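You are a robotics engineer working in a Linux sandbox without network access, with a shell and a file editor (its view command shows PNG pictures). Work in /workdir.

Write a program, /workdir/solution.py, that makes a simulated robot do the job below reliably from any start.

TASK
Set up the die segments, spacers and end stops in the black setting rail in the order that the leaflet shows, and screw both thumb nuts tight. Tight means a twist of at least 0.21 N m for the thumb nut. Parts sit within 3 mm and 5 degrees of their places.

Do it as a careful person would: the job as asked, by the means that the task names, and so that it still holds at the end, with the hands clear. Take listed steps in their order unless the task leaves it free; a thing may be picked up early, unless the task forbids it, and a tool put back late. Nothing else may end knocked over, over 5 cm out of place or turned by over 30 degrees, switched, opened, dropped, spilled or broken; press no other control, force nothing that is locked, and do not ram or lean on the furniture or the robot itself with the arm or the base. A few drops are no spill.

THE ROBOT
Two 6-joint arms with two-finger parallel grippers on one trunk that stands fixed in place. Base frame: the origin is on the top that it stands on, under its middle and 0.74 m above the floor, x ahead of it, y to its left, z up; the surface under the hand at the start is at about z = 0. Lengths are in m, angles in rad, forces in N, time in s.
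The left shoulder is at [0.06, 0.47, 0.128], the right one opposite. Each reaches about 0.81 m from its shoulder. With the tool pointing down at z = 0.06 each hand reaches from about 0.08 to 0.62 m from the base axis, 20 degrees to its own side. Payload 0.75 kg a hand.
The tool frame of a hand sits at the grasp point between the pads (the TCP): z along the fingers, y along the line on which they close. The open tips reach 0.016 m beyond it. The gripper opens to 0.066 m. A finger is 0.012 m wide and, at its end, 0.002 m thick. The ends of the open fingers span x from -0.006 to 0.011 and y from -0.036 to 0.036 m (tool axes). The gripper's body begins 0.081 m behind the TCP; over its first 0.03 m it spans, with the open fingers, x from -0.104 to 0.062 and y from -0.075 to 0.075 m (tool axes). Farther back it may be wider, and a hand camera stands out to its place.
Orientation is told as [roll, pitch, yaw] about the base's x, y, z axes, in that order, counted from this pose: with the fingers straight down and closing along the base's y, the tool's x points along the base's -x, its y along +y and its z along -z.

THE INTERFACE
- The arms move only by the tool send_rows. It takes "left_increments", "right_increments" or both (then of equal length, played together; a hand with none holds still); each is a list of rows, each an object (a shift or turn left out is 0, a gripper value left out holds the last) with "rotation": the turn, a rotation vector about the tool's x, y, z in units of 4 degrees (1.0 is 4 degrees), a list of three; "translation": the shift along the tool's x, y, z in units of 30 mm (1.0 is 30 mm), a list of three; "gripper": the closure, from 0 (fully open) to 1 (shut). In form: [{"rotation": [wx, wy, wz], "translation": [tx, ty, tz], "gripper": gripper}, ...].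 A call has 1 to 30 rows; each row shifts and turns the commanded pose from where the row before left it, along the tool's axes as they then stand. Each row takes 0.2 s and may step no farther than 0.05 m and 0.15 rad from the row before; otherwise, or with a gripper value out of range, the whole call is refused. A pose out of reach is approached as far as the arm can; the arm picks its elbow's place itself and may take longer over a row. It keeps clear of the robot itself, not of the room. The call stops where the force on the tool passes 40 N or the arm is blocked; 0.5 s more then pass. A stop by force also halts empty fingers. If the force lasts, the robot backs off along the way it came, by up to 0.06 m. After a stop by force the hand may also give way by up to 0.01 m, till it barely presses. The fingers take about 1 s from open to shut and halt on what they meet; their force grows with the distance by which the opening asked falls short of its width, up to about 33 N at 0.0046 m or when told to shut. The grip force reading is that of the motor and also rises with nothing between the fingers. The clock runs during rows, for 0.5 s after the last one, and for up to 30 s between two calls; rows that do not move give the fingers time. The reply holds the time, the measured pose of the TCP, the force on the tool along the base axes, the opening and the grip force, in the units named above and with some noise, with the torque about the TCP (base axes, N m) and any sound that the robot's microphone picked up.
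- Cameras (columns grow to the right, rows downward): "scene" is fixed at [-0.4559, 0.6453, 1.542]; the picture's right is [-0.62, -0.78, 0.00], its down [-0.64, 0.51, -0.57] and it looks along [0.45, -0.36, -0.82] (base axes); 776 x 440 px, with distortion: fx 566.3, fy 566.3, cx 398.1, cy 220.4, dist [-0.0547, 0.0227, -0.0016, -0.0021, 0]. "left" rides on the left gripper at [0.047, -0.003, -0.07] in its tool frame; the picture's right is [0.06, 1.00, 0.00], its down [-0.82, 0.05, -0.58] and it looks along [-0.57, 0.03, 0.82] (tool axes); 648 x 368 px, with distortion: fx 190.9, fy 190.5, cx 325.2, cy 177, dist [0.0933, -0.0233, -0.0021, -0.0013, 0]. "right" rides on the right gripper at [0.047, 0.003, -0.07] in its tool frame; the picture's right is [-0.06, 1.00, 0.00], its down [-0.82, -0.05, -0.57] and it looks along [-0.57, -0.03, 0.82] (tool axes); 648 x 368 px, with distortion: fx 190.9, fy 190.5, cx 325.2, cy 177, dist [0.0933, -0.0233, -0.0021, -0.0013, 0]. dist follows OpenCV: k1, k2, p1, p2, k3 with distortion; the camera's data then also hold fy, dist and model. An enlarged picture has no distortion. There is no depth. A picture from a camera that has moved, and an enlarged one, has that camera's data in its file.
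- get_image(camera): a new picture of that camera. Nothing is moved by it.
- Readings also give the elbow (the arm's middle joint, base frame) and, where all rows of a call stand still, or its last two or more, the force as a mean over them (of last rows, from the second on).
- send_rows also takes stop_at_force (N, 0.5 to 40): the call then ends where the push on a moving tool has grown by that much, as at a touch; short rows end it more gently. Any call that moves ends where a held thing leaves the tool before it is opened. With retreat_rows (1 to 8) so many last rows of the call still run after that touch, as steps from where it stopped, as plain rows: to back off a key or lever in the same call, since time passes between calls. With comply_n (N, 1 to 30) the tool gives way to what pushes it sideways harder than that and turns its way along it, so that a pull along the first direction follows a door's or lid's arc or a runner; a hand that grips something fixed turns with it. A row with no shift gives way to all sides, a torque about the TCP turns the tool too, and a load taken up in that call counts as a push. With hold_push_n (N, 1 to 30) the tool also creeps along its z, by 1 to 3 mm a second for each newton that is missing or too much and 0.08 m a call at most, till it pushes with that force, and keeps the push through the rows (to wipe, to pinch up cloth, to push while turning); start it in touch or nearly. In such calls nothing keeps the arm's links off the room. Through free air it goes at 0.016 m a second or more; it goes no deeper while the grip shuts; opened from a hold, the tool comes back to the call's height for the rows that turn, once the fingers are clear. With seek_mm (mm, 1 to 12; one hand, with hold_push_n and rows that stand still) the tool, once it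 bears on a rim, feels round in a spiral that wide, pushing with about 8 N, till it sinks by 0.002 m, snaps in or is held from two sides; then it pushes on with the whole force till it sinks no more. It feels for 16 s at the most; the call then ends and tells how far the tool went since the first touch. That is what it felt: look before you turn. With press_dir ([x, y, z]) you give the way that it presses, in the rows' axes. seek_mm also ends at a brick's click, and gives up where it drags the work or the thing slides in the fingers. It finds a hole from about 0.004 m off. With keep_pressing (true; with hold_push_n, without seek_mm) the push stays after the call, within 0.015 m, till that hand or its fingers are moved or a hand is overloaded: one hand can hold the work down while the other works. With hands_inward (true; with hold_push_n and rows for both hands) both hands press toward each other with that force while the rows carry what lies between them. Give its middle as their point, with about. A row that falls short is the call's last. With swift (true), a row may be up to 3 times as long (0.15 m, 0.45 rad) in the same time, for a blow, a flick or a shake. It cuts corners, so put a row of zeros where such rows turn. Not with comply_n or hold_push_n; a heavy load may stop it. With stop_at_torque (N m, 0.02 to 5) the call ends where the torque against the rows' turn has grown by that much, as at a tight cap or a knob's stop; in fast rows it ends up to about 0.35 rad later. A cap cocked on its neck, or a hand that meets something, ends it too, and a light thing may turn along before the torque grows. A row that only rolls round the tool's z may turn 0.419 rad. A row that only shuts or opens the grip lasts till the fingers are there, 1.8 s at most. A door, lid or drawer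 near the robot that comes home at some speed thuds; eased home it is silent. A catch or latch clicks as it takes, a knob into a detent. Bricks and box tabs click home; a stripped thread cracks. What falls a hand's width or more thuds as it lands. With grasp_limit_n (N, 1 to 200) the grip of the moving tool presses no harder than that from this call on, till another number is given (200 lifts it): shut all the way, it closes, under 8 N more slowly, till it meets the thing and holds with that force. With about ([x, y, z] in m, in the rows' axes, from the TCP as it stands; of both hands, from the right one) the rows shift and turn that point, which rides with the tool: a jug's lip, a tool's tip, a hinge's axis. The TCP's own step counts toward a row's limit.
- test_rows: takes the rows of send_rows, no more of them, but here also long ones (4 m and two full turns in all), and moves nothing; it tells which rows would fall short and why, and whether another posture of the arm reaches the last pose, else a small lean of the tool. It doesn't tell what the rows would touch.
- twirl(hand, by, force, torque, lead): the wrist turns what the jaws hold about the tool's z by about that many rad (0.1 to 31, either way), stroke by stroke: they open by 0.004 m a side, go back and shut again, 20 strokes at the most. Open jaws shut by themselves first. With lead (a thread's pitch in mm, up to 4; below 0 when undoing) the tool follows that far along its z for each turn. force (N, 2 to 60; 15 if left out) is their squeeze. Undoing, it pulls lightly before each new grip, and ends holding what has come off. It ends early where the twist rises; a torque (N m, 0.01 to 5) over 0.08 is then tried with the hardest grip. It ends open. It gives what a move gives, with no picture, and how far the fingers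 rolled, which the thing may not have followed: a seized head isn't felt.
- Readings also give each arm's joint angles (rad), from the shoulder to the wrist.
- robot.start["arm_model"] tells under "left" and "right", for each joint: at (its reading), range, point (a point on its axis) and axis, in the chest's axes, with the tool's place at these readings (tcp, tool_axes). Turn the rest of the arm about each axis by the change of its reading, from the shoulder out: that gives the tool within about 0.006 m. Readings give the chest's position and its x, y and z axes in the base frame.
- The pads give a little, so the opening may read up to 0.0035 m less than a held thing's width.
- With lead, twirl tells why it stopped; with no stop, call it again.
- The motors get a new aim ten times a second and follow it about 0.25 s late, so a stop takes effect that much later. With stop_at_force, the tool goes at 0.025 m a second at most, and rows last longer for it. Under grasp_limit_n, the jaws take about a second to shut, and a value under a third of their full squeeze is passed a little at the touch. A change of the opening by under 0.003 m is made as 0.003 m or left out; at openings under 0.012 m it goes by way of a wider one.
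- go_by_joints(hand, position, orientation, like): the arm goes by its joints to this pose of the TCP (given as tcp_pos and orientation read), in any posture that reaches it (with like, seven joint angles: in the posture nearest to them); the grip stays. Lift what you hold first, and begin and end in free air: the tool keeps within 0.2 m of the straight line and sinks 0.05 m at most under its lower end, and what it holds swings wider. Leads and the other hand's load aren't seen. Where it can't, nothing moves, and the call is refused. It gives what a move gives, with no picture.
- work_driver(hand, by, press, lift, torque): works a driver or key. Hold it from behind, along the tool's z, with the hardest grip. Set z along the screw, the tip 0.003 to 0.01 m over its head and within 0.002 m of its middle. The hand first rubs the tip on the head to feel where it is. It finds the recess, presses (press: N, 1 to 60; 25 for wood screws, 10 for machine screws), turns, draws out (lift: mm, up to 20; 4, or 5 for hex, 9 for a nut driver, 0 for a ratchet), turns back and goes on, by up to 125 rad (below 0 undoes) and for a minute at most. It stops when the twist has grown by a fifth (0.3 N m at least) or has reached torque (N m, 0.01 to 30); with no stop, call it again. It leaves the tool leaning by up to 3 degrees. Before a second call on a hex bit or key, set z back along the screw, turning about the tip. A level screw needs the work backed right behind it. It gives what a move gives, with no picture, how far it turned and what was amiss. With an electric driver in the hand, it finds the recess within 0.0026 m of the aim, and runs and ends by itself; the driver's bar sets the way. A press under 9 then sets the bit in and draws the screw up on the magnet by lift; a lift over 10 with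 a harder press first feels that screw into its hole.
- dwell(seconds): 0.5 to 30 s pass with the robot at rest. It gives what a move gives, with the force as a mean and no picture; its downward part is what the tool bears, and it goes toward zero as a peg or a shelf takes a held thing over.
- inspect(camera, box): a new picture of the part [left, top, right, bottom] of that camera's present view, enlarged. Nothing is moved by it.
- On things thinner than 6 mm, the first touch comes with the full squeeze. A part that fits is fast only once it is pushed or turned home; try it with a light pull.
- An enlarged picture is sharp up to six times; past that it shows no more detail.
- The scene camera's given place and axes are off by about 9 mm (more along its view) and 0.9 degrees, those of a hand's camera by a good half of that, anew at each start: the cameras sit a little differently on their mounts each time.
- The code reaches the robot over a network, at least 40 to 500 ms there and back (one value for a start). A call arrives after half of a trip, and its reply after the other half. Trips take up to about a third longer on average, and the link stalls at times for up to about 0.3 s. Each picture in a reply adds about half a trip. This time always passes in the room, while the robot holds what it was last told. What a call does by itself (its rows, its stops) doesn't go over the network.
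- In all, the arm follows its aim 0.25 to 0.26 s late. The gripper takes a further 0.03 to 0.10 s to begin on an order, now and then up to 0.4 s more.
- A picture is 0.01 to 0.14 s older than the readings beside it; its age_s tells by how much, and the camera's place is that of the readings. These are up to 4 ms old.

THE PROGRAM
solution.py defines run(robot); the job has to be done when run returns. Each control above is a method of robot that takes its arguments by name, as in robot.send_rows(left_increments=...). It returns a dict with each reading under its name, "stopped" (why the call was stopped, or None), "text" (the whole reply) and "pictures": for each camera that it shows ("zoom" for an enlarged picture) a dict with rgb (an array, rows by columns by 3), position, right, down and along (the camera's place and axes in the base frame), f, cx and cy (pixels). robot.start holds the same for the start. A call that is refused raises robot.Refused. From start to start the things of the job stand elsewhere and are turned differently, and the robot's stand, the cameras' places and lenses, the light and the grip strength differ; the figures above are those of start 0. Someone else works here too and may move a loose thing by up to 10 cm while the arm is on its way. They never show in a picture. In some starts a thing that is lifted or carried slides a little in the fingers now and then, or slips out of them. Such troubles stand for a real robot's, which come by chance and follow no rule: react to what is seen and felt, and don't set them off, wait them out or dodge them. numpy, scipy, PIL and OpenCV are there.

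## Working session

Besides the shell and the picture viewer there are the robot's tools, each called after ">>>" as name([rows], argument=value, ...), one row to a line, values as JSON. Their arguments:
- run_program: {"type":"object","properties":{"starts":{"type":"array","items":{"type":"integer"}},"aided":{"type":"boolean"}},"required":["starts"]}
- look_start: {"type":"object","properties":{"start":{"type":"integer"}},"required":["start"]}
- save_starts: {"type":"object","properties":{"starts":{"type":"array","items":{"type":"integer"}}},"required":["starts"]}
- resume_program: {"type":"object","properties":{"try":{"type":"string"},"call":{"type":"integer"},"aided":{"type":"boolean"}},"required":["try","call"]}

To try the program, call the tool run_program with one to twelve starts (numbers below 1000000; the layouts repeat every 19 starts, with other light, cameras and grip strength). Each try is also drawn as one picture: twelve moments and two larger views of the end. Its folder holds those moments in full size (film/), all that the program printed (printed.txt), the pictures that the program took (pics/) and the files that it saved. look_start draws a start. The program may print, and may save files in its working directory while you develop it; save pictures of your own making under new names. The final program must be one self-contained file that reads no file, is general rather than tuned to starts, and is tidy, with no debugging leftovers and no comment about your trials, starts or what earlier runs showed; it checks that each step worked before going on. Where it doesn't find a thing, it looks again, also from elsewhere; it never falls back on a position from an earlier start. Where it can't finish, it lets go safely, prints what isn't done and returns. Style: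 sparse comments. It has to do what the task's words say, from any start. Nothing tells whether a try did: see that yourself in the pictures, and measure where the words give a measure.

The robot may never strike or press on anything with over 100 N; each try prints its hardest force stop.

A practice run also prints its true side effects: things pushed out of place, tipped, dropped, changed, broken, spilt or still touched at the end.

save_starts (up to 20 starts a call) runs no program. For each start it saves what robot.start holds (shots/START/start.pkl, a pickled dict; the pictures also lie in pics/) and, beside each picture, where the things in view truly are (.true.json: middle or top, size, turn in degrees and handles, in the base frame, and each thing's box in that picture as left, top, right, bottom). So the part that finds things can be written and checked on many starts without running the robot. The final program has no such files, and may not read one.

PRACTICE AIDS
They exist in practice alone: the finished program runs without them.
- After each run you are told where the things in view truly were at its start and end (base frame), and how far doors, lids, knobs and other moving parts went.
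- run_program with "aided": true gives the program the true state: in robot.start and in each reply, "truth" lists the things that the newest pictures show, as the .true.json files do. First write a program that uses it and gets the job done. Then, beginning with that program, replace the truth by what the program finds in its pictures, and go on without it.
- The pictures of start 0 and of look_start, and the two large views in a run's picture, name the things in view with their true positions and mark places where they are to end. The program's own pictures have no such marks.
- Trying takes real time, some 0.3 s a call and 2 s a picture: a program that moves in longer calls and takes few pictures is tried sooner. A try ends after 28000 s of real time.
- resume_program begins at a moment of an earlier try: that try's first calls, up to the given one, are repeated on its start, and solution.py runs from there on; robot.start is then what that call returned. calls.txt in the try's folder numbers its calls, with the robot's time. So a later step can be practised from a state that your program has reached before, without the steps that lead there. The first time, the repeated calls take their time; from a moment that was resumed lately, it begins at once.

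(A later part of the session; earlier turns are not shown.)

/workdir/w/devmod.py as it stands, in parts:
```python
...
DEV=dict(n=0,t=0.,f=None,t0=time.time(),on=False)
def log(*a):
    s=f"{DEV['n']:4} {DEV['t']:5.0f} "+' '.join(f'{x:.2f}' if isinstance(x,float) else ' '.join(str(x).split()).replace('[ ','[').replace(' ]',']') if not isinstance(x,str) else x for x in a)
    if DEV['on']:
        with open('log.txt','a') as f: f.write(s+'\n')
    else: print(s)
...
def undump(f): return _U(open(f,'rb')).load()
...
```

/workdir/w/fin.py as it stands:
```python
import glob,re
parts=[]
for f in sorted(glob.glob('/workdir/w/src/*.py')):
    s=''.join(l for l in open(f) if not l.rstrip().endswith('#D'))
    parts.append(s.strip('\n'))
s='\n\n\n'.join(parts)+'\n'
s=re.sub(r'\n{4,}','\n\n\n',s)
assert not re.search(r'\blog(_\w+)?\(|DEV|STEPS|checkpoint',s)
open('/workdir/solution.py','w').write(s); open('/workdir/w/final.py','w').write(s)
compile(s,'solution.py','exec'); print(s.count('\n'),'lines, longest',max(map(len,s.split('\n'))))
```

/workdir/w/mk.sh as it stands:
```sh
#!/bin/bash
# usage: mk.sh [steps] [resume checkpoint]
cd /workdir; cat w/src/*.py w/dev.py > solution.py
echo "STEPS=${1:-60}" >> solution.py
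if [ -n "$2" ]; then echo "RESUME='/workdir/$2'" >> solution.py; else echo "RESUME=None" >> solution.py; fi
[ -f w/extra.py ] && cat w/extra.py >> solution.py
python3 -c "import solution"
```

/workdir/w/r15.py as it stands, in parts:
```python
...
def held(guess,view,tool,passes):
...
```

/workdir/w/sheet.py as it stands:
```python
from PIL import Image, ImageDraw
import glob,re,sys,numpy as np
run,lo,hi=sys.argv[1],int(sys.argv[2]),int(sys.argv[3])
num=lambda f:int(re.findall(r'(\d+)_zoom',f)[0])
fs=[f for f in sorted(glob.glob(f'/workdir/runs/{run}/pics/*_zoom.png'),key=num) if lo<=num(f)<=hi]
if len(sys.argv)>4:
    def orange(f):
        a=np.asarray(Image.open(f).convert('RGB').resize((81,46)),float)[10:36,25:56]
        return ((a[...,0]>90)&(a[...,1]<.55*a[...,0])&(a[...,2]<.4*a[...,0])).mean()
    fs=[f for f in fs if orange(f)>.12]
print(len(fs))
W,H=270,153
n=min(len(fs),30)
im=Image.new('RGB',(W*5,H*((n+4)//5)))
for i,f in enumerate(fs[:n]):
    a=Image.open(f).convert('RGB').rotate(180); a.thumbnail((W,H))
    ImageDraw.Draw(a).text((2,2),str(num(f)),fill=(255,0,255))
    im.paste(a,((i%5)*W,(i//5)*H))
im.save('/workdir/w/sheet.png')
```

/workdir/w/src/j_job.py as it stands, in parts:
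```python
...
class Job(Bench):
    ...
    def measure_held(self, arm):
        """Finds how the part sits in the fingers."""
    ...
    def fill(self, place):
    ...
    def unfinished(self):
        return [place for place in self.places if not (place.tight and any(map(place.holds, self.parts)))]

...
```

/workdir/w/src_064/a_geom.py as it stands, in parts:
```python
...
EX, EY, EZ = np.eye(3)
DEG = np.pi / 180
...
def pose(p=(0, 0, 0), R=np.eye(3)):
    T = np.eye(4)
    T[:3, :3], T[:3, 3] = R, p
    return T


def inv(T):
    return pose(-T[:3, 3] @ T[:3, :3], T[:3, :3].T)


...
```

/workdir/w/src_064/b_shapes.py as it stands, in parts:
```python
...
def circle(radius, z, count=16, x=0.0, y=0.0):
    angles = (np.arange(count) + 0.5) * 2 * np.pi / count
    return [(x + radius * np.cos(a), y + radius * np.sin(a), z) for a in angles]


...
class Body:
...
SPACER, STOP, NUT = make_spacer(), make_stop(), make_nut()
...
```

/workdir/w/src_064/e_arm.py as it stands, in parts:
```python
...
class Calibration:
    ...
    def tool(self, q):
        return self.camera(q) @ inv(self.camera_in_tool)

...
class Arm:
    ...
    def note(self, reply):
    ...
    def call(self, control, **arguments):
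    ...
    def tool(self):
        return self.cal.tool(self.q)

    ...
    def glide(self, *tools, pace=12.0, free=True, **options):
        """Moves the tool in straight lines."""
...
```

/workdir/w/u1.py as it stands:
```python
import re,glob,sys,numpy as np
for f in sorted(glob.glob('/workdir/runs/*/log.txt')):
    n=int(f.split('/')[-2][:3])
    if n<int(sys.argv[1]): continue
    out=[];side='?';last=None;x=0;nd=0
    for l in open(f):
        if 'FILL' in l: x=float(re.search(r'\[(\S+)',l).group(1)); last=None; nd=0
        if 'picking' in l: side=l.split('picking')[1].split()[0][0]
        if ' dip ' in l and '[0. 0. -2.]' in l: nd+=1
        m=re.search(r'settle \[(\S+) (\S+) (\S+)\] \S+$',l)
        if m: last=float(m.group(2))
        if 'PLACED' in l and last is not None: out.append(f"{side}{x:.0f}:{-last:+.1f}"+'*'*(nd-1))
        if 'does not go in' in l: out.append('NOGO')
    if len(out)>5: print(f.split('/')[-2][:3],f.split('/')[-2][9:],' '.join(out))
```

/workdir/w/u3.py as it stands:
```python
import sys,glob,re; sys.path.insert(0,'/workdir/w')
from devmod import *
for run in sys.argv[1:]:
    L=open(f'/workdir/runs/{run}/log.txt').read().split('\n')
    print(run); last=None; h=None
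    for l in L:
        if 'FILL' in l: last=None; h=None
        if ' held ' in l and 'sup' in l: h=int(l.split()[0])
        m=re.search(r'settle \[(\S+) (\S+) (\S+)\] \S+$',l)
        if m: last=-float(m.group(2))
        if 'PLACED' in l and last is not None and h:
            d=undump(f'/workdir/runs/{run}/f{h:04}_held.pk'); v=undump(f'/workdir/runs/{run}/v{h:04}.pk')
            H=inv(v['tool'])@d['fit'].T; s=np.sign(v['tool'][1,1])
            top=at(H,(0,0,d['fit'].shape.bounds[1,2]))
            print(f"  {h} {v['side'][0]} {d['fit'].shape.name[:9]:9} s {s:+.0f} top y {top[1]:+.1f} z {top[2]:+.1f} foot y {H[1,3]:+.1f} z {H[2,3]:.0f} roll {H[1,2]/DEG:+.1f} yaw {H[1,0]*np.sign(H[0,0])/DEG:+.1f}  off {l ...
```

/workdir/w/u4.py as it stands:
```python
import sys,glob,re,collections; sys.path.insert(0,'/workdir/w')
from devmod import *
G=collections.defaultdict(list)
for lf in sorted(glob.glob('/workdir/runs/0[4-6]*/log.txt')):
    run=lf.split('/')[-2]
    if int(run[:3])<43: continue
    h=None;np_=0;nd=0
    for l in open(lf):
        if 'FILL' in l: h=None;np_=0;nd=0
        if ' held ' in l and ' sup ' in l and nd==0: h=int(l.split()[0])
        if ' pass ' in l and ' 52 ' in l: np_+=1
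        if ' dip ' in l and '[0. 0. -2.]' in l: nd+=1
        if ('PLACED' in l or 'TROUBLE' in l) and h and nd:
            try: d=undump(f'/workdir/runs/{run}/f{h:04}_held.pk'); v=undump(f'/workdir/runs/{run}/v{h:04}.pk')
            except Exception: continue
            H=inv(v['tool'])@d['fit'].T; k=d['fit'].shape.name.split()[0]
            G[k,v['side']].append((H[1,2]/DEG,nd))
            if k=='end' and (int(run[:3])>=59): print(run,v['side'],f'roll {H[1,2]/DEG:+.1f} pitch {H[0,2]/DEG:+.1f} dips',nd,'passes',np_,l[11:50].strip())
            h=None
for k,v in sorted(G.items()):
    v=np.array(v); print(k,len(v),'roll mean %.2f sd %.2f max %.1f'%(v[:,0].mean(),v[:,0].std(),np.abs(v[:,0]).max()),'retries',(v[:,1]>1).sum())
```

```bash
cd /workdir && cp w/final_064.py solution.py; export OMP_NUM_THREADS=1; python3 w/u1.py 69; grep -E 'TROUBLE|END' runs/069_*/log.txt | cut -c1-140; python3 w/u4.py | grep ^069; python3 w/u3.py 069_start559 | grep ' l '
```

```text
069 410 l-122:-0.9 l-94:-1.1 l-73:-0.9 l-51:-0.5 r-28:+1.1 r5:+0.7 l33:-0.4 r51:+0.9 r68:+0.6 r89:+0.2 r122:+1.0
069 559 l-122:-0.2 l-94:+0.4 l-94:+0.2 l-73:+0.2 l-51:+1.1 r-28:+0.4 l5:+0.9 l33:+1.0*** r51:-0.1 r68:+0.2 r89:+0.5 r122:+0.0
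runs/069_start410/log.txt: 593   880 END []
runs/069_start559/log.txt: 700  1272 END []
069_start410 left roll +0.6 pitch -0.6 dips 1 passes 1 PLACED end stop [-1. -0.1 0.3]
069_start410 right roll -0.0 pitch -0.1 dips 1 passes 1 PLACED end stop [-0.8 0.4 0.7]
069_start559 left roll +0.0 pitch +0.1 dips 2 passes 2 PLACED end stop [-0.6 0.5 -0.1]
069_start559 right roll +0.3 pitch -0.6 dips 1 passes 1 PLACED end stop [-0.8 0.7 -0.4]
  216 l yellow 40 s +1 top y +0.1 z -4.0 foot y -0.5 z 56 roll +0.5 yaw -0.0  off -0.2 -> true foot y -0.3
  241 l yellow 15 s +1 top y +0.1 z -7.7 foot y -0.2 z 53 roll +0.3 yaw -0.2  off +0.4 -> true foot y -0.6
  283 l yellow 25 s +1 top y +0.0 z -5.9 foot y -0.0 z 55 roll +0.0 yaw -0.1  off +0.2 -> true foot y -0.2
  308 l spacer    s -1 top y +0.3 z -4.1 foot y -0.1 z 39 roll +0.5 yaw +0.2  off +1.1 -> true foot y +1.0
  363 l blue 40 m s -1 top y +0.2 z -7.8 foot y +0.2 z 52 roll -0.1 yaw -0.1  off +0.9 -> true foot y +1.1
  427 l blue 15 m s -1 top y -0.4 z -8.4 foot y -1.2 z 49 roll +0.8 yaw +0.4  off +1.0 -> true foot y -0.2
```

```bash
cd /workdir && python3 w/fin.py && cp solution.py w/final_070.py && python3 -c "import solution" && diff w/final_064.py solution.py
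```

```text
2079 lines, longest 120
1728c1728
<             fits += [Fit(shape, T, [view], (), (3, 0.5, 3, 0.02, 0.1, 0.02), (2, 1.2, 0.7, 0.4), pad, tool[:3, :3])
---
>             fits += [Fit(shape, T, [view], (), (3, 0.5, 3, 0.01, 0.1, 0.02), (2, 1.2, 0.7, 0.4), pad, tool[:3, :3])
1865c1865
<         for probe in [0.5 * inward] + ring[:11] if on_stud else np.outer([0, 0, -1, 1, 0], EY):
---
>         for probe in [0.5 * inward] + ring[:11] if on_stud else np.outer([0, 0, -1.8, 1.8, 0, -3.5, 3.5], EY):
1873a1874,1876
>             # The slot tells better than the camera where the foot is.
>             aside = (arm.tool @ arm.held.T)[1, 3]
>             arm.held.T = inv(arm.tool) @ pose((np.clip(aside, -1, 1) - aside) * EY) @ arm.tool @ arm.held.T
```

>>> run_program(starts=[564,565,566,567,568,569,570])

```text
start 564: the program ran to its end; ended at 1095 s after 783 calls; force stops 0; side effects: none; picture: runs/070_start564/film.png
truly, at the start (base frame, m): end stop middle [0.317, 0.512, 0.047], turned -90.0 degrees; long yellow die segment middle [0.224, 0.136, 0.031], turned 59.0 degrees; short yellow die segment middle [0.317, 0.449, 0.044], turned -90.0 degrees; middle yellow die segment middle [0.317, 0.153, 0.031], turned -3.0 degrees; spacer block middle [0.224, 0.337, 0.022], turned -91.0 degrees; middle blue die segment middle [0.496, -0.171, 0.031], turned -46.0 degrees; long blue die segment middle [0.263, 0.27, 0.031], turned 119.0 degrees; short blue die segment middle [0.402, 0.471, 0.044], turned -90.0 degrees; spacer block middle [0.278, -0.083, 0.022], turned 119.0 degrees; short green die segment middle [0.318, -0.308, 0.044], turned -90.0 degrees; middle green die segment middle [0.267, -0.264, 0.031], turned 28.0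 degrees; long green die segment middle [0.21, -0.303, 0.031], turned 167.0 degrees; end stop middle [0.318, -0.372, 0.047], turned -90.0 degrees; thumb nut middle [0.461, 0.142, 0.009], turned -12.0 degrees; thumb nut middle [0.432, -0.046, 0.009], turned -63.0 degrees; longest blue die segment middle [0.403, -0.237, 0.044], turned -90.0 degrees
truly, at the end (base frame, m): end stop middle [0.36, 0.229, 0.047], turned 90.0 degrees; long yellow die segment middle [0.36, 0.191, 0.044], turned 90.0 degrees; short yellow die segment middle [0.36, 0.164, 0.044], turned -90.0 degrees; middle yellow die segment middle [0.36, 0.144, 0.044], turned -90.0 degrees; spacer block middle [0.36, 0.121, 0.035], turned 90.0 degrees; middle blue die segment middle [0.36, 0.099, 0.044], turned 90.0 degrees; long blue die segment middle [0.36, 0.066, 0.044], turned 90.0 degrees; short blue die segment middle [0.36, 0.039, 0.044], turned -90.0 degrees; spacer block middle [0.36, 0.021, 0.035], turned 90.0 degrees; short green die segment middle [0.36, 0.004, 0.044], turned -90.0 degrees; middle green die segment middle [0.36, -0.018, 0.044], turned 90.0 degrees; long green die segment middle [0.36, -0.051, 0.044], turned 90.0 degrees; end stop middle [0.36, -0.09, 0.047], turned 90.0 degrees; thumb nut middle [0.36, 0.23, 0.083], turned 0.0 degrees; thumb nut middle [0.36, -0.09, 0.083], turned -131.0 degrees; longest yellow die segment middle [0.402, 0.402, 0.044], turned -90.0 degrees
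The thumb nut holds a twist of 0.34 N m.
The thumb nut holds a twist of 0.40 N m.
All parts are in their places and both thumb nuts are tight.

start 565: the program ran to its end; ended at 1242 s after 807 calls; force stops 0; side effects: none; picture: runs/070_start565/film.png
truly, at the start (base frame, m): end stop middle [0.267, 0.462, 0.047], turned -90.0 degrees; long yellow die segment middle [0.422, 0.04, 0.031], turned -178.0 degrees; short yellow die segment middle [0.267, 0.399, 0.044], turned -90.0 degrees; middle yellow die segment middle [0.423, 0.327, 0.031], turned -90.0 degrees; spacer block middle [0.165, 0.359, 0.022], turned -87.0 degrees; middle blue die segment middle [0.177, -0.123, 0.031], turned 159.0 degrees; long blue die segment middle [0.401, 0.163, 0.031], turned -16.0 degrees; short blue die segment middle [0.352, 0.421, 0.044], turned -90.0 degrees; spacer block middle [0.365, -0.174, 0.01], turned -123.0 degrees; short green die segment middle [0.268, -0.358, 0.044], turned -90.0 degrees; middle green die segment middle [0.163, -0.071, 0.031], turned -30.0 degrees; long green die segment middle [0.136, 0.06, 0.031], turned -15.0 degrees; end stop middle [0.268, -0.422, 0.047], turned -90.0 degrees; thumb nut middle [0.181, 0.158, 0.009], turned 127.0 degrees; thumb nut middle [0.239, -0.039, 0.009], turned -58.0 degrees; longest blue die segment middle [0.353, -0.287, 0.044], turned -90.0 degrees
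truly, at the end (base frame, m): end stop middle [0.31, 0.179, 0.047], turned 90.0 degrees; long yellow die segment middle [0.31, 0.141, 0.044], turned -90.0 degrees; short yellow die segment middle [0.31, 0.113, 0.044], turned -90.0 degrees; middle yellow die segment middle [0.31, 0.093, 0.044], turned -90.0 degrees; spacer block middle [0.31, 0.071, 0.035], turned 90.0 degrees; middle blue die segment middle [0.31, 0.048, 0.044], turned 90.0 degrees; long blue die segment middle [0.31, 0.015, 0.044], turned -89.0 degrees; short blue die segment middle [0.31, -0.013, 0.044], turned -89.0 degrees; spacer block middle [0.31, -0.03, 0.035], turned 91.0 degrees; short green die segment middle [0.31, -0.048, 0.044], turned -90.0 degrees; middle green die segment middle [0.31, -0.068, 0.044], turned 90.0 degrees; long green die segment middle [0.31, -0.101, 0.044], turned -90.0 degrees; end stop middle [0.31, -0.14, 0.047], turned -91.0 degrees; thumb nut middle [0.31, 0.18, 0.083], turned 110.0 degrees; thumb nut middle [0.31, -0.14, 0.083], turned -49.0 degrees; longest green die segment middle [0.353, -0.41, 0.044], turned -90.0 degrees
The thumb nut holds a twist of 0.45 N m.
Looking again: the right arm: stopped in row 7 (right hand): the held thing left the tool; the commanded pose is now the measured one
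Looking again: the green 15 mm die segment is not seen in the fingers
The thumb nut holds a twist of 0.40 N m.
All parts are in their places and both thumb nuts are tight.

start 566: the program ran to its end; ended at 992 s after 691 calls; force stops 0; side effects: none; picture: runs/070_start566/film.png
truly, at the start (base frame, m): end stop middle [0.317, 0.412, 0.047], turned -90.0 degrees; long yellow die segment middle [0.211, 0.332, 0.031], turned 144.0 degrees; short yellow die segment middle [0.317, 0.349, 0.044], turned -90.0 degrees; middle yellow die segment middle [0.261, 0.413, 0.031], turned 156.0 degrees; spacer block middle [0.359, 0.316, 0.028], turned -133.0 degrees; middle blue die segment middle [0.324, -0.559, 0.031], turned 82.0 degrees; long blue die segment middle [0.262, 0.09, 0.031], turned -78.0 degrees; short blue die segment middle [0.402, 0.371, 0.044], turned -90.0 degrees; spacer block middle [0.362, -0.412, 0.028], turned 150.0 degrees; short green die segment middle [0.318, -0.408, 0.044], turned -90.0 degrees; middle green die segment middle [0.455, -0.436, 0.031], turned 82.0 degrees; long green die segment middle [0.265, -0.147, 0.031], turned -153.0 degrees; end stop middle [0.318, -0.472, 0.047], turned -90.0 degrees; thumb nut middle [0.437, -0.039, 0.009], turned -151.0 degrees; thumb nut middle [0.099, -0.106, 0.009], turned 145.0 degrees; longest blue die segment middle [0.403, -0.337, 0.044], turned -90.0 degrees
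truly, at the end (base frame, m): end stop middle [0.36, 0.13, 0.047], turned -90.0 degrees; long yellow die segment middle [0.36, 0.09, 0.044], turned 90.0 degrees; short yellow die segment middle [0.36, 0.063, 0.044], turned -90.0 degrees; middle yellow die segment middle [0.36, 0.043, 0.044], turned 90.0 degrees; spacer block middle [0.36, 0.02, 0.035], turned -90.0 degrees; middle blue die segment middle [0.36, -0.002, 0.044], turned 90.0 degrees; long blue die segment middle [0.36, -0.036, 0.044], turned -90.0 degrees; short blue die segment middle [0.36, -0.063, 0.044], turned -90.0 degrees; spacer block middle [0.36, -0.081, 0.035], turned -90.0 degrees; short green die segment middle [0.36, -0.099, 0.044], turned -90.0 degrees; middle green die segment middle [0.36, -0.119, 0.044], turned -90.0 degrees; long green die segment middle [0.36, -0.151, 0.044], turned 90.0 degrees; end stop middle [0.36, -0.19, 0.047], turned 90.0 degrees; thumb nut middle [0.36, 0.13, 0.083], turned 93.0 degrees; thumb nut middle [0.36, -0.19, 0.083], turned 156.0 degrees; longest green die segment middle [0.403, -0.46, 0.044], turned -90.0 degrees
The thumb nut holds a twist of 0.47 N m.
The thumb nut holds a twist of 0.40 N m.
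All parts are in their places and both thumb nuts are tight.

start 567: the program ran to its end; ended at 1184 s after 787 calls; force stops 0; side effects: none; picture: runs/070_start567/film.png
truly, at the start (base frame, m): end stop middle [0.218, 0.412, 0.047], turned -90.0 degrees; long yellow die segment middle [0.381, 0.385, 0.031], turned 124.0 degrees; short yellow die segment middle [0.217, 0.349, 0.044], turned -90.0 degrees; middle yellow die segment middle [0.33, 0.151, 0.031], turned -87.0 degrees; spacer block middle [0.263, 0.488, 0.022], turned 12.0 degrees; middle blue die segment middle [0.372, -0.199, 0.031], turned 25.0 degrees; long blue die segment middle [0.368, 0.07, 0.031], turned -18.0 degrees; short blue die segment middle [0.302, 0.371, 0.044], turned -90.0 degrees; spacer block middle [0.096, -0.359, 0.022], turned -97.0 degrees; middle green die segment middle [0.145, -0.468, 0.054], turned 100.0 degrees; long green die segment middle [0.384, -0.136, 0.031], turned 2.0 degrees; end stop middle [0.218, -0.472, 0.047], turned -90.0 degrees; thumb nut middle [0.142, 0.001, 0.009], turned -5.0 degrees; thumb nut middle [0.201, -0.563, 0.009], turned 150.0 degrees; longest green die segment middle [0.303, -0.46, 0.044], turned -90.0 degrees; longest blue die segment middle [0.303, -0.337, 0.044], turned -90.0 degrees
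truly, at the end (base frame, m): end stop middle [0.26, 0.129, 0.047], turned -90.0 degrees; long yellow die segment middle [0.26, 0.091, 0.044], turned 90.0 degrees; short yellow die segment middle [0.26, 0.063, 0.044], turned -90.0 degrees; middle yellow die segment middle [0.26, 0.043, 0.044], turned -90.0 degrees; spacer block middle [0.26, 0.021, 0.035], turned 90.0 degrees; middle blue die segment middle [0.26, -0.002, 0.044], turned -90.0 degrees; long blue die segment middle [0.26, -0.035, 0.044], turned -90.0 degrees; short blue die segment middle [0.26, -0.063, 0.044], turned 90.0 degrees; spacer block middle [0.26, -0.08, 0.035], turned -90.0 degrees; short green die segment middle [0.26, -0.098, 0.044], turned -90.0 degrees; middle green die segment middle [0.26, -0.118, 0.044], turned -90.0 degrees; long green die segment middle [0.26, -0.151, 0.044], turned -90.0 degrees; end stop middle [0.26, -0.191, 0.047], turned 90.0 degrees; thumb nut middle [0.26, 0.13, 0.083], turned -24.0 degrees; thumb nut middle [0.26, -0.19, 0.083], turned -147.0 degrees; longest green die segment middle [0.303, -0.46, 0.044], turned -90.0 degrees
The thumb nut holds a twist of 0.39 N m.
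Looking again: the green 25 mm die segment cannot be reached
Looking again: the thumb nut is not where it was
The thumb nut holds a twist of 0.43 N m.
All parts are in their places and both thumb nuts are tight.

start 568: the program ran to its end; ended at 1161 s after 732 calls; force stops 0; side effects: none; picture: runs/070_start568/film.png
truly, at the start (base frame, m): end stop middle [0.318, 0.412, 0.047], turned -90.0 degrees; long yellow die segment middle [0.469, 0.182, 0.031], turned 10.0 degrees; short yellow die segment middle [0.317, 0.349, 0.044], turned -90.0 degrees; middle yellow die segment middle [0.22, 0.075, 0.031], turned 55.0 degrees; spacer block middle [0.417, 0.517, 0.022], turned -93.0 degrees; middle blue die segment middle [0.29, -0.015, 0.031], turned 36.0 degrees; long blue die segment middle [0.256, 0.454, 0.031], turned -166.0 degrees; short blue die segment middle [0.403, 0.371, 0.044], turned -90.0 degrees; spacer block middle [0.26, -0.11, 0.01], turned 37.0 degrees; short green die segment middle [0.317, -0.408, 0.044], turned -90.0 degrees; middle green die segment middle [0.39, -0.541, 0.031], turned 72.0 degrees; long green die segment middle [0.267, -0.547, 0.031], turned -24.0 degrees; end stop middle [0.318, -0.472, 0.047], turned -90.0 degrees; thumb nut middle [0.436, 0.093, 0.009], turned -138.0 degrees; thumb nut middle [0.469, -0.22, 0.009], turned 84.0 degrees; longest yellow die segment middle [0.402, 0.302, 0.044], turned -90.0 degrees
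truly, at the end (base frame, m): end stop middle [0.36, 0.129, 0.047], turned -90.0 degrees; long yellow die segment middle [0.36, 0.091, 0.044], turned -89.0 degrees; short yellow die segment middle [0.36, 0.062, 0.044], turned -90.0 degrees; middle yellow die segment middle [0.36, 0.042, 0.044], turned 90.0 degrees; spacer block middle [0.36, 0.02, 0.035], turned -90.0 degrees; middle blue die segment middle [0.36, -0.003, 0.044], turned 90.0 degrees; long blue die segment middle [0.36, -0.035, 0.044], turned -90.0 degrees; short blue die segment middle [0.36, -0.063, 0.044], turned -90.0 degrees; spacer block middle [0.36, -0.08, 0.035], turned -90.0 degrees; short green die segment middle [0.36, -0.098, 0.044], turned 90.0 degrees; middle green die segment middle [0.36, -0.118, 0.044], turned -90.0 degrees; long green die segment middle [0.36, -0.151, 0.044], turned -90.0 degrees; end stop middle [0.36, -0.19, 0.047], turned 90.0 degrees; thumb nut middle [0.36, 0.13, 0.083], turned 96.0 degrees; thumb nut middle [0.36, -0.19, 0.083], turned -177.0 degrees; longest green die segment middle [0.403, -0.46, 0.044], turned -90.0 degrees
The thumb nut holds a twist of 0.39 N m.
The thumb nut holds a twist of 0.42 N m.
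All parts are in their places and both thumb nuts are tight.

start 569: the program ran to its end; ended at 1068 s after 633 calls; force stops 0; side effects: none; picture: runs/070_start569/film.png
truly, at the start (base frame, m): end stop middle [0.318, 0.412, 0.047], turned -90.0 degrees; long yellow die segment middle [0.305, -0.048, 0.031], turned -138.0 degrees; short yellow die segment middle [0.317, 0.349, 0.044], turned -90.0 degrees; middle yellow die segment middle [0.268, 0.458, 0.031], turned -134.0 degrees; spacer block middle [0.451, 0.308, 0.022], turned -70.0 degrees; middle blue die segment middle [0.244, -0.079, 0.031], turned -178.0 degrees; long blue die segment middle [0.223, 0.271, 0.031], turned 104.0 degrees; short blue die segment middle [0.402, 0.371, 0.044], turned -90.0 degrees; spacer block middle [0.222, -0.2, 0.022], turned 94.0 degrees; short green die segment middle [0.317, -0.408, 0.044], turned -90.0 degrees; middle green die segment middle [0.43, -0.063, 0.031], turned -55.0 degrees; long green die segment middle [0.179, -0.037, 0.031], turned 79.0 degrees; end stop middle [0.318, -0.472, 0.047], turned -90.0 degrees; thumb nut middle [0.246, -0.021, 0.009], turned -77.0 degrees; thumb nut middle [0.083, -0.24, 0.009], turned 103.0 degrees; longest yellow die segment middle [0.402, 0.302, 0.044], turned -90.0 degrees
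truly, at the end (base frame, m): end stop middle [0.36, 0.129, 0.047], turned -90.0 degrees; long yellow die segment middle [0.36, 0.091, 0.044], turned 90.0 degrees; short yellow die segment middle [0.36, 0.063, 0.044], turned -90.0 degrees; middle yellow die segment middle [0.36, 0.043, 0.044], turned -90.0 degrees; spacer block middle [0.36, 0.021, 0.035], turned 90.0 degrees; middle blue die segment middle [0.36, -0.003, 0.044], turned 90.0 degrees; long blue die segment middle [0.36, -0.035, 0.044], turned -90.0 degrees; short blue die segment middle [0.36, -0.063, 0.044], turned 90.0 degrees; spacer block middle [0.36, -0.08, 0.035], turned 90.0 degrees; short green die segment middle [0.36, -0.098, 0.044], turned 90.0 degrees; middle green die segment middle [0.36, -0.118, 0.044], turned -90.0 degrees; long green die segment middle [0.36, -0.151, 0.044], turned -90.0 degrees; end stop middle [0.36, -0.191, 0.047], turned 90.0 degrees; thumb nut middle [0.36, 0.13, 0.083], turned -5.0 degrees; thumb nut middle [0.36, -0.19, 0.083], turned 114.0 degrees; longest green die segment middle [0.403, -0.46, 0.044], turned -90.0 degrees
The thumb nut holds a twist of 0.42 N m.
The thumb nut holds a twist of 0.41 N m.
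All parts are in their places and both thumb nuts are tight.

start 570: the program ran to its end; ended at 1541 s after 817 calls; force stops 0; side effects: none; picture: runs/070_start570/film.png
truly, at the start (base frame, m): end stop middle [0.318, 0.412, 0.047], turned -90.0 degrees; long yellow die segment middle [0.273, -0.101, 0.031], turned 38.0 degrees; short yellow die segment middle [0.317, 0.349, 0.044], turned -90.0 degrees; middle yellow die segment middle [0.265, 0.246, 0.031], turned 120.0 degrees; spacer block middle [0.264, 0.383, 0.022], turned -1.0 degrees; middle blue die segment middle [0.352, -0.242, 0.027], turned 26.0 degrees; long blue die segment middle [0.285, 0.074, 0.031], turned -58.0 degrees; short blue die segment middle [0.403, 0.371, 0.044], turned -90.0 degrees; spacer block middle [0.462, -0.305, 0.022], turned 9.0 degrees; short green die segment middle [0.317, -0.408, 0.044], turned -90.0 degrees; middle green die segment middle [0.205, -0.038, 0.031], turned 46.0 degrees; long green die segment middle [0.446, -0.114, 0.013], turned -112.0 degrees; end stop middle [0.318, -0.472, 0.047], turned -90.0 degrees; thumb nut middle [0.133, 0.124, 0.009], turned -127.0 degrees; thumb nut middle [0.514, -0.209, 0.009], turned -59.0 degrees; longest yellow die segment middle [0.402, 0.302, 0.044], turned -90.0 degrees
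truly, at the end (base frame, m): end stop middle [0.36, 0.129, 0.047], turned -90.0 degrees; long yellow die segment middle [0.36, 0.091, 0.044], turned -90.0 degrees; short yellow die segment middle [0.36, 0.064, 0.044], turned 90.0 degrees; middle yellow die segment middle [0.36, 0.044, 0.044], turned 90.0 degrees; spacer block middle [0.36, 0.021, 0.035], turned -90.0 degrees; middle blue die segment middle [0.36, -0.001, 0.044], turned -90.0 degrees; long blue die segment middle [0.36, -0.034, 0.044], turned -90.0 degrees; short blue die segment middle [0.36, -0.061, 0.044], turned -90.0 degrees; spacer block middle [0.36, -0.079, 0.035], turned 90.0 degrees; short green die segment middle [0.36, -0.096, 0.044], turned -90.0 degrees; middle green die segment middle [0.36, -0.118, 0.044], turned -90.0 degrees; long green die segment middle [0.36, -0.15, 0.044], turned 90.0 degrees; end stop middle [0.36, -0.189, 0.047], turned 90.0 degrees; thumb nut middle [0.36, 0.13, 0.083], turned -175.0 degrees; thumb nut middle [0.36, -0.19, 0.083], turned 48.0 degrees; longest green die segment middle [0.403, -0.46, 0.044], turned -90.0 degrees
Looking again: the end stop catches on its way down the stud
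The thumb nut holds a twist of 0.50 N m.
The thumb nut holds a twist of 0.42 N m.
All parts are in their places and both thumb nuts are tight.
```

```bash
cd /workdir && cp -r w/src w/src_070 && w/mk.sh 1
```

```text
(no output)
```

>>> run_program(starts=[570], aided=true)

```text
start 570: the program ran to its end; ended at 254 s after 91 calls; force stops 0; side effects: none; picture: runs/071_start570/film.png
truly, at the start (base frame, m): end stop middle [0.318, 0.412, 0.047], turned -90.0 degrees; long yellow die segment middle [0.273, -0.101, 0.031], turned 38.0 degrees; short yellow die segment middle [0.317, 0.349, 0.044], turned -90.0 degrees; middle yellow die segment middle [0.265, 0.246, 0.031], turned 120.0 degrees; spacer block middle [0.264, 0.383, 0.022], turned -1.0 degrees; middle blue die segment middle [0.352, -0.242, 0.027], turned 26.0 degrees; long blue die segment middle [0.285, 0.074, 0.031], turned -58.0 degrees; short blue die segment middle [0.403, 0.371, 0.044], turned -90.0 degrees; spacer block middle [0.462, -0.305, 0.022], turned 9.0 degrees; short green die segment middle [0.317, -0.408, 0.044], turned -90.0 degrees; middle green die segment middle [0.205, -0.038, 0.031], turned 46.0 degrees; long green die segment middle [0.446, -0.114, 0.013], turned -112.0 degrees; end stop middle [0.318, -0.472, 0.047], turned -90.0 degrees; thumb nut middle [0.133, 0.124, 0.009], turned -127.0 degrees; thumb nut middle [0.514, -0.209, 0.009], turned -59.0 degrees; longest yellow die segment middle [0.402, 0.302, 0.044], turned -90.0 degrees
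truly, at the end (base frame, m): end stop middle [0.36, 0.129, 0.047], turned -90.0 degrees; long yellow die segment middle [0.273, -0.101, 0.031], turned 38.0 degrees; short yellow die segment middle [0.317, 0.349, 0.044], turned -90.0 degrees; middle yellow die segment middle [0.265, 0.246, 0.031], turned 120.0 degrees; spacer block middle [0.264, 0.383, 0.022], turned -1.0 degrees; middle blue die segment middle [0.352, -0.242, 0.027], turned 26.0 degrees; long blue die segment middle [0.285, 0.074, 0.031], turned -58.0 degrees; short blue die segment middle [0.403, 0.371, 0.044], turned -90.0 degrees; spacer block middle [0.462, -0.305, 0.022], turned 9.0 degrees; short green die segment middle [0.317, -0.408, 0.044], turned -90.0 degrees; middle green die segment middle [0.205, -0.038, 0.031], turned 46.0 degrees; long green die segment middle [0.446, -0.114, 0.013], turned -112.0 degrees; end stop middle [0.318, -0.472, 0.047], turned -90.0 degrees; thumb nut middle [0.133, 0.124, 0.009], turned -127.0 degrees; thumb nut middle [0.514, -0.209, 0.009], turned -59.0 degrees; longest green die segment middle [0.403, -0.46, 0.044], turned -90.0 degrees
```

```bash
cd /workdir && cp w/final_070.py solution.py; grep -E 'held|dip|pass|PLACED|TROUBLE' runs/071_start570/log.txt | cut -c1-130; grep -n "def make_stop" -A14 w/src/b_shapes.py; grep -n "^STUD_X\|FOOT_HEIGHT =\|STUD_TOP" w/src/b_shapes.py | head -3
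```

```text
  74   223     held end stop n 214 sup 0.98 moved [0.7 -0.1 -1.] [0.4 -0.2 -0.1] at [-442.3 -43.3 137.1]
  77   229     held end stop n 213 sup 0.97 moved [0.1 0. 0.] [-0.1 0.1 -0.1] at [-161.5 1.6 129.7]
  81   235     dip [0.4 -0.3 -2.1] [0. 0. -2.] [0.9 -0.9 2.7]
  82   237     dip [0.2 0. -5.9] [-0.2 0.2 -6.1] [-0.8 -0.3 0.7]
  83   238     pass (0.2, 0) [0. 0.] 52 [0.3 -0.5 0.5] [0.6 -0.7 3.7]
  84   240     pass (0.2, 0) [-0.2 0.3] 42 [0.7 -0.4 0.8] [1.2 -0.4 2.7]
  85   242     pass (0.2, 0) [-0.6 0.5] 33.50 [0.3 -0.5 0.3] [0.3 -1.8 3.]
  89   247   PLACED end stop [-1. 0.2 0.]
  89   247 TROUBLE steps
158:def make_stop():
159-    stop = Shape("end stop", "orange")
160-    stop.marked = lambda points, normals: points[:, 2] < FOOT_HEIGHT - 0.5
161-    block, foot = mirrored([(12.9, FOOT_HEIGHT), (12.9, 53.9)]), mirrored(TANG + [(6.2, FOOT_HEIGHT)])
162-    for profile, x0, x1 in ((block, -18, 18), (foot, -16.9, -9.1), (foot, 9.1, 16.9)):
163-        stop.bar(profile, x0, x1).outline(profile, x0, x1)
164-    for z in (FOOT_HEIGHT, 53.9):
165-        stop.loop(circle(4.8, z))
166-    return stop
167-
168-
169-def make_nut():
170-    nut = Shape("thumb nut", "yellow")
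171-    for radius, z, count in ((14.85, 18, 24), (14.85, 6, 24), (4.3, 18, 12), (9, 0, 16), (4.3, 0, 12)):
172-        nut.loop(circle(radius, z, count))
134:STUD_X, STUD_TOP, FOOT_HEIGHT = 159.8, 92.0, 8.0
194:        rail.cylinders.append((x, 0, 30, STUD_TOP - 2, 3.95))
195:        rail.hull(circle(3.9, 0, 8, x) + circle(3.9, STUD_TOP - 1, 8, x))
```

```bash
cd /workdir && sed -n 66,140p runs/070_start570/calls.txt | awk '{printf "%s:%s:%s ", $1,$2,substr($4,1,4)}'; echo; sed -n 66,91p runs/071_start570/calls.txt | awk '{printf "%s:%s:%s ", $1,$2,substr($4,1,4)}'; ls runs/071_start570/*.pk | grep /c; python3 w/sheet.py 070_start570 30 70
```

```text
66:213.4:get_ 67:215.1:send 68:216.6:send 69:217.0:insp 70:218.3:send 71:220.4:send 72:222.4:send 73:224.8:send 74:225.2:insp 75:229.3:send 76:230.5:send 77:230.9:insp 78:232.4:send 79:233.6:send 80:234.7:send 81:235.8:send 82:237.0:send 83:238.2:send 84:239.4:send 85:240.5:send 86:242.3:send 87:244.1:send 88:245.6:send 89:247.3:send 90:249.0:send 91:251.0:send 92:252.5:send 93:254.3:send 94:256.3:send 95:257.8:send 96:259.5:send 97:261.5:send 98:263.2:send 99:264.9:send 100:266.9:send 101:268.7:send 102:270.4:send 103:272.3:send 104:273.8:send 105:275.5:send 106:277.4:send 107:279.0:send 108:280.8:send 109:282.8:send 110:284.6:send 111:286.3:send 112:288.2:send 113:289.9:send 114:291.6:send 115:293.5:send 116:295.3:send 117:297.0:send 118:299.0:send 119:300.5:send 120:302.3:send 121:304.3:send 122:307.1:send 123:313.1:send 124:315.2:send 125:317.4:send 126:319.5:send 127:319.9:get_ 128:320.5:insp 129:325.2:send 130:325.7:get_ 131:326.3:insp 132:333.6:send 133:336.3:send 134:336.7:get_ 135:337.4:insp 136:346.1:send 137:346.7:get_ 138:348.3:send 139:350.0:send 140:350.5:insp 
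66:211.8:get_ 67:213.4:send 68:215.1:send 69:215.4:insp 70:216.9:send 71:218.8:send 72:220.7:send 73:223.0:send 74:223.4:insp 75:227.6:send 76:228.7:send 77:229.2:insp 78:230.8:send 79:232.3:send 80:233.5:send 81:235.2:send 82:237.0:send 83:238.5:send 84:240.2:send 85:241.9:send 86:243.7:send 87:245.0:send 88:246.7:send 89:247.1:insp 90:249.1:send 91:253.3:send runs/071_start570/c0063.pk
3
```

View /workdir/w/sheet.png

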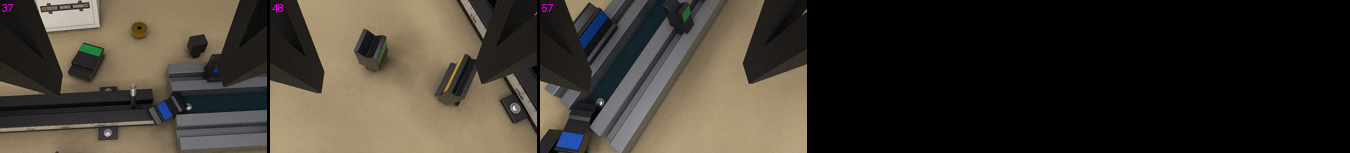

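```bash
cd /workdir && cat > w/extra.py <<'E'
def run(robot):
    DEV.update(robot=robot,on=True); cv2.setNumThreads(1)
    try:
        job=undump('/workdir/runs/071_start570/c0063.pk'); DEV['n']=121
        for a in job.arms: a.note(robot.start)
        arm=job.arms[0]
        d=undump('/workdir/runs/071_start570/f0077_held.pk'); v=undump('/workdir/runs/071_start570/v0077.pk')
        arm.held=Body(STOP,inv(v['tool'])@d['fit'].T); home=job.places[0].T
        def show(tag):
            job.measure_held(arm); T=arm.tool@arm.held.T
            r=arm.call('get_image',camera='left')
            log('SHOW',tag,(T-home)[:3,3],'up',T[:3,2]/DEG,arm.force,[t for t in r['truth'] if 'stop' in str(t)][:1])
        show('caught')
        r=arm.call('send_rows',left_increments=[{'translation':[0,0,0]}]*3,hold_push_n=6,seek_mm=3,press_dir=(-arm.read[2,:3]).tolist())
        log(r['text'][:600]); show('sought')
    except Exception:
        log(traceback.format_exc())
    print('\n'*3000)
E
w/mk.sh 3; mv w/extra.py w/extra_seek.py
```

```text
(no output)
```

>>> resume_program(try="070_start570", call=121, aided=true)

```text
start 570: the program ran to its end; ended at 323 s after 5 calls; force stops 0; side effects: ds stop0 is still touched; picture: runs/072_start570/film.png
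truly, at the start (base frame, m): end stop middle [0.318, 0.412, 0.047], turned -90.0 degrees; long yellow die segment middle [0.273, -0.101, 0.031], turned 38.0 degrees; short yellow die segment middle [0.317, 0.349, 0.044], turned -90.0 degrees; middle yellow die segment middle [0.265, 0.246, 0.031], turned 120.0 degrees; spacer block middle [0.264, 0.383, 0.022], turned -1.0 degrees; middle blue die segment middle [0.352, -0.242, 0.027], turned 26.0 degrees; long blue die segment middle [0.285, 0.074, 0.031], turned -58.0 degrees; short blue die segment middle [0.403, 0.371, 0.044], turned -90.0 degrees; spacer block middle [0.462, -0.305, 0.022], turned 9.0 degrees; short green die segment middle [0.317, -0.408, 0.044], turned -90.0 degrees; middle green die segment middle [0.205, -0.038, 0.031], turned 46.0 degrees; long green die segment middle [0.446, -0.114, 0.013], turned -112.0 degrees; end stop middle [0.318, -0.472, 0.047], turned -90.0 degrees; thumb nut middle [0.133, 0.124, 0.009], turned -127.0 degrees; thumb nut middle [0.514, -0.209, 0.009], turned -59.0 degrees; longest yellow die segment middle [0.402, 0.302, 0.044], turned -90.0 degrees
truly, at the end (base frame, m): end stop middle [0.359, 0.13, 0.087], turned -89.0 degrees; long yellow die segment middle [0.273, -0.101, 0.031], turned 38.0 degrees; short yellow die segment middle [0.317, 0.349, 0.044], turned -90.0 degrees; spacer block middle [0.264, 0.383, 0.022], turned -1.0 degrees; middle blue die segment middle [0.352, -0.242, 0.027], turned 26.0 degrees; long blue die segment middle [0.285, 0.074, 0.031], turned -58.0 degrees; short blue die segment middle [0.403, 0.371, 0.044], turned -90.0 degrees; spacer block middle [0.462, -0.305, 0.022], turned 9.0 degrees; short green die segment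 middle [0.317, -0.408, 0.044], turned -90.0 degrees; middle green die segment middle [0.205, -0.038, 0.031], turned 46.0 degrees; long green die segment middle [0.446, -0.114, 0.013], turned -112.0 degrees; end stop middle [0.318, -0.472, 0.047], turned -90.0 degrees; thumb nut middle [0.133, 0.124, 0.009], turned -127.0 degrees; thumb nut middle [0.514, -0.209, 0.009], turned -59.0 degrees; longest yellow die segment middle [0.402, 0.302, 0.044], turned -90.0 degrees; longest green die segment middle [0.403, -0.46, 0.044], turned -90.0 degrees
```

```bash
cd /workdir && cp w/final_070.py solution.py; cut -c1-420 runs/072*/log.txt
```

```text
 122     0     held end stop n 205 sup 0.97 moved [-0.7 0.1 0.2] [0. 0.5 -0.1] at [-159.6 0.1 136.3]
 123     0 SHOW caught [-0.1 -1.2 88.8] up [0.2 -0.1 57.3] [-0.1 -0.6 -6.6] [{'name': 'end stop', 'centre': [0.36, 0.13, 0.137], 'size': [0.036, 0.026, 0.054], 'yaw': -90.0, 'tilt': 0, 'foot_top_z': [0.11, 0.164]}]
 124   322   STOP send_rows stopped in row 3 (left hand): it sank and bears again, or is held from two sides; the commanded pose is now the measured one time: 321.7 | left_tcp_pos: [0.3604, 0.1286, 0.1054] | left_orientation: [0.064, -0.019, -1.586] | left_wrist_force: [3.7, -4.3, 0.9] | left_mean force: [2.82, -2.82, 6.3] | left_moment: [0.19, 0.08, 0.02] | left
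 124   322 time: 321.7
left_tcp_pos: [0.3604, 0.1286, 0.1054]
left_orientation: [0.064, -0.019, -1.586]
left_wrist_force: [3.7, -4.3, 0.9]
left_mean force: [2.82, -2.82, 6.3]
left_moment: [0.19, 0.08, 0.02]
left_gripper_width: 0.0257
left_gripper_force: 33.3
left_joint angles: [0.866, 0.339, 0.0, 1.524, -0.038, 1.222, -0.709]
left_elbow: [0.1609, 0.351, 0.391]
right_tcp_pos: [0.3119, -0.5908, 0.23]
right_orientation: [0.002, 0.0, 0.171]
right_wrist_force: [0.7, 0.2, -0.4]
right_mean force: [0.34, -0.11, 0.01]
right_moment: [0.0, 0.0, -0.01]
right_gripper_width: 0.066
right_gripper_force: 0.0
right_joint 
 125   322     held end stop n 208 sup 0.98 moved [0.6 -0.1 -0.3] [0.3 2.9 -0.3] at [-160.4 -0.7 86.9]
 126   322 SHOW sought [-0.8 -0.9 39.9] up [0.7 -1.9 57.3] [3.7 -4.3 0.9] [{'name': 'end stop', 'centre': [0.359, 0.13, 0.087], 'size': [0.036, 0.026, 0.054], 'yaw': -89.0, 'tilt': 2, 'foot_top_z': [0.059, 0.114]}]
```

```bash
cd /workdir && cat > w/extra.py <<'E'
def run(robot):
    DEV.update(robot=robot,on=True); cv2.setNumThreads(1)
    try:
        job=undump('/workdir/runs/071_start570/c0063.pk'); DEV['n']=63
        for a in job.arms: a.note(robot.start)
        def ease(self,arm,home):
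            off=lambda:(arm.tool@arm.held.T-home)[:3,3]
            go=lambda *ps,pace=4:arm.glide(*[pose(p)@home@inv(arm.held.T) for p in ps],pace=pace,free=False)
            for mode in ('rub','rub2','seek'):
                for b in circle(2.2,0,8):
                    go(b+52*EZ); go(b+42*EZ); a=off(); go(b+35.5*EZ); c=off()
                    log('TRY',mode,b,'at42',a,'then',c,arm.force)
                    if c[2]<38: continue
                    if mode=='seek':
                        r=arm.call('send_rows',left_increments=[{'translation':[0,0,0]}]*3,hold_push_n=6,seek_mm=3,press_dir=(-arm.read[2,:3]).tolist())
                        arm.command,arm.adrift=arm.read,True
                        log('   ->',off(),arm.force,r['stopped'])
                    else:
                        for k,w in enumerate([(-1,0),(1,0),(0,1),(0,-1),(.7,.7),(-.7,-.7),(.7,-.7),(-.7,.7)]):
                            R,D=(2.5,3) if mode=='rub' else (3,2)
                            go((R*w[0],R*w[1],off()[2]-D),pace=1)
                            log('   ->',w,off(),arm.force)
                            if off()[2]<c[2]-1.5: break
                    go(52*EZ); self.measure_held(arm)
            raise KeyError
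        Job.ease_down=ease
        job.fill(job.unfinished()[0])
    except Exception:
        log(traceback.format_exc())
    print('\n'*3000)
E
w/mk.sh 3; mv w/extra.py w/extra_rub.py
```

```text
(no output)
```

>>> resume_program(try="071_start570", call=63, aided=true)

```text
start 570: the program ran to its end; ended at 508 s after 152 calls; force stops 0; side effects: ds stop0 is still touched; picture: runs/073_start570/film.png
truly, at the start (base frame, m): end stop middle [0.318, 0.412, 0.047], turned -90.0 degrees; long yellow die segment middle [0.273, -0.101, 0.031], turned 38.0 degrees; short yellow die segment middle [0.317, 0.349, 0.044], turned -90.0 degrees; middle yellow die segment middle [0.265, 0.246, 0.031], turned 120.0 degrees; spacer block middle [0.264, 0.383, 0.022], turned -1.0 degrees; middle blue die segment middle [0.352, -0.242, 0.027], turned 26.0 degrees; long blue die segment middle [0.285, 0.074, 0.031], turned -58.0 degrees; short blue die segment middle [0.403, 0.371, 0.044], turned -90.0 degrees; spacer block middle [0.462, -0.305, 0.022], turned 9.0 degrees; short green die segment middle [0.317, -0.408, 0.044], turned -90.0 degrees; middle green die segment middle [0.205, -0.038, 0.031], turned 46.0 degrees; long green die segment middle [0.446, -0.114, 0.013], turned -112.0 degrees; end stop middle [0.318, -0.472, 0.047], turned -90.0 degrees; thumb nut middle [0.133, 0.124, 0.009], turned -127.0 degrees; thumb nut middle [0.514, -0.209, 0.009], turned -59.0 degrees; longest yellow die segment middle [0.402, 0.302, 0.044], turned -90.0 degrees
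truly, at the end (base frame, m): end stop middle [0.361, 0.129, 0.097], turned -90.0 degrees; long yellow die segment middle [0.273, -0.101, 0.031], turned 38.0 degrees; short yellow die segment middle [0.317, 0.349, 0.044], turned -90.0 degrees; middle yellow die segment middle [0.265, 0.246, 0.031], turned 120.0 degrees; spacer block middle [0.264, 0.383, 0.022], turned -1.0 degrees; middle blue die segment middle [0.352, -0.242, 0.027], turned 26.0 degrees; long blue die segment middle [0.285, 0.074, 0.031], turned -58.0 degrees; short blue die segment middle [0.403, 0.371, 0.044], turned -90.0 degrees; spacer block middle [0.462, -0.305, 0.022], turned 9.0 degrees; short green die segment middle [0.317, -0.408, 0.044], turned -90.0 degrees; middle green die segment middle [0.205, -0.038, 0.031], turned 46.0 degrees; long green die segment middle [0.446, -0.114, 0.013], turned -112.0 degrees; end stop middle [0.318, -0.472, 0.047], turned -90.0 degrees; thumb nut middle [0.133, 0.124, 0.009], turned -127.0 degrees; thumb nut middle [0.514, -0.209, 0.009], turned -59.0 degrees; longest yellow die segment middle [0.402, 0.302, 0.044], turned -90.0 degrees
```

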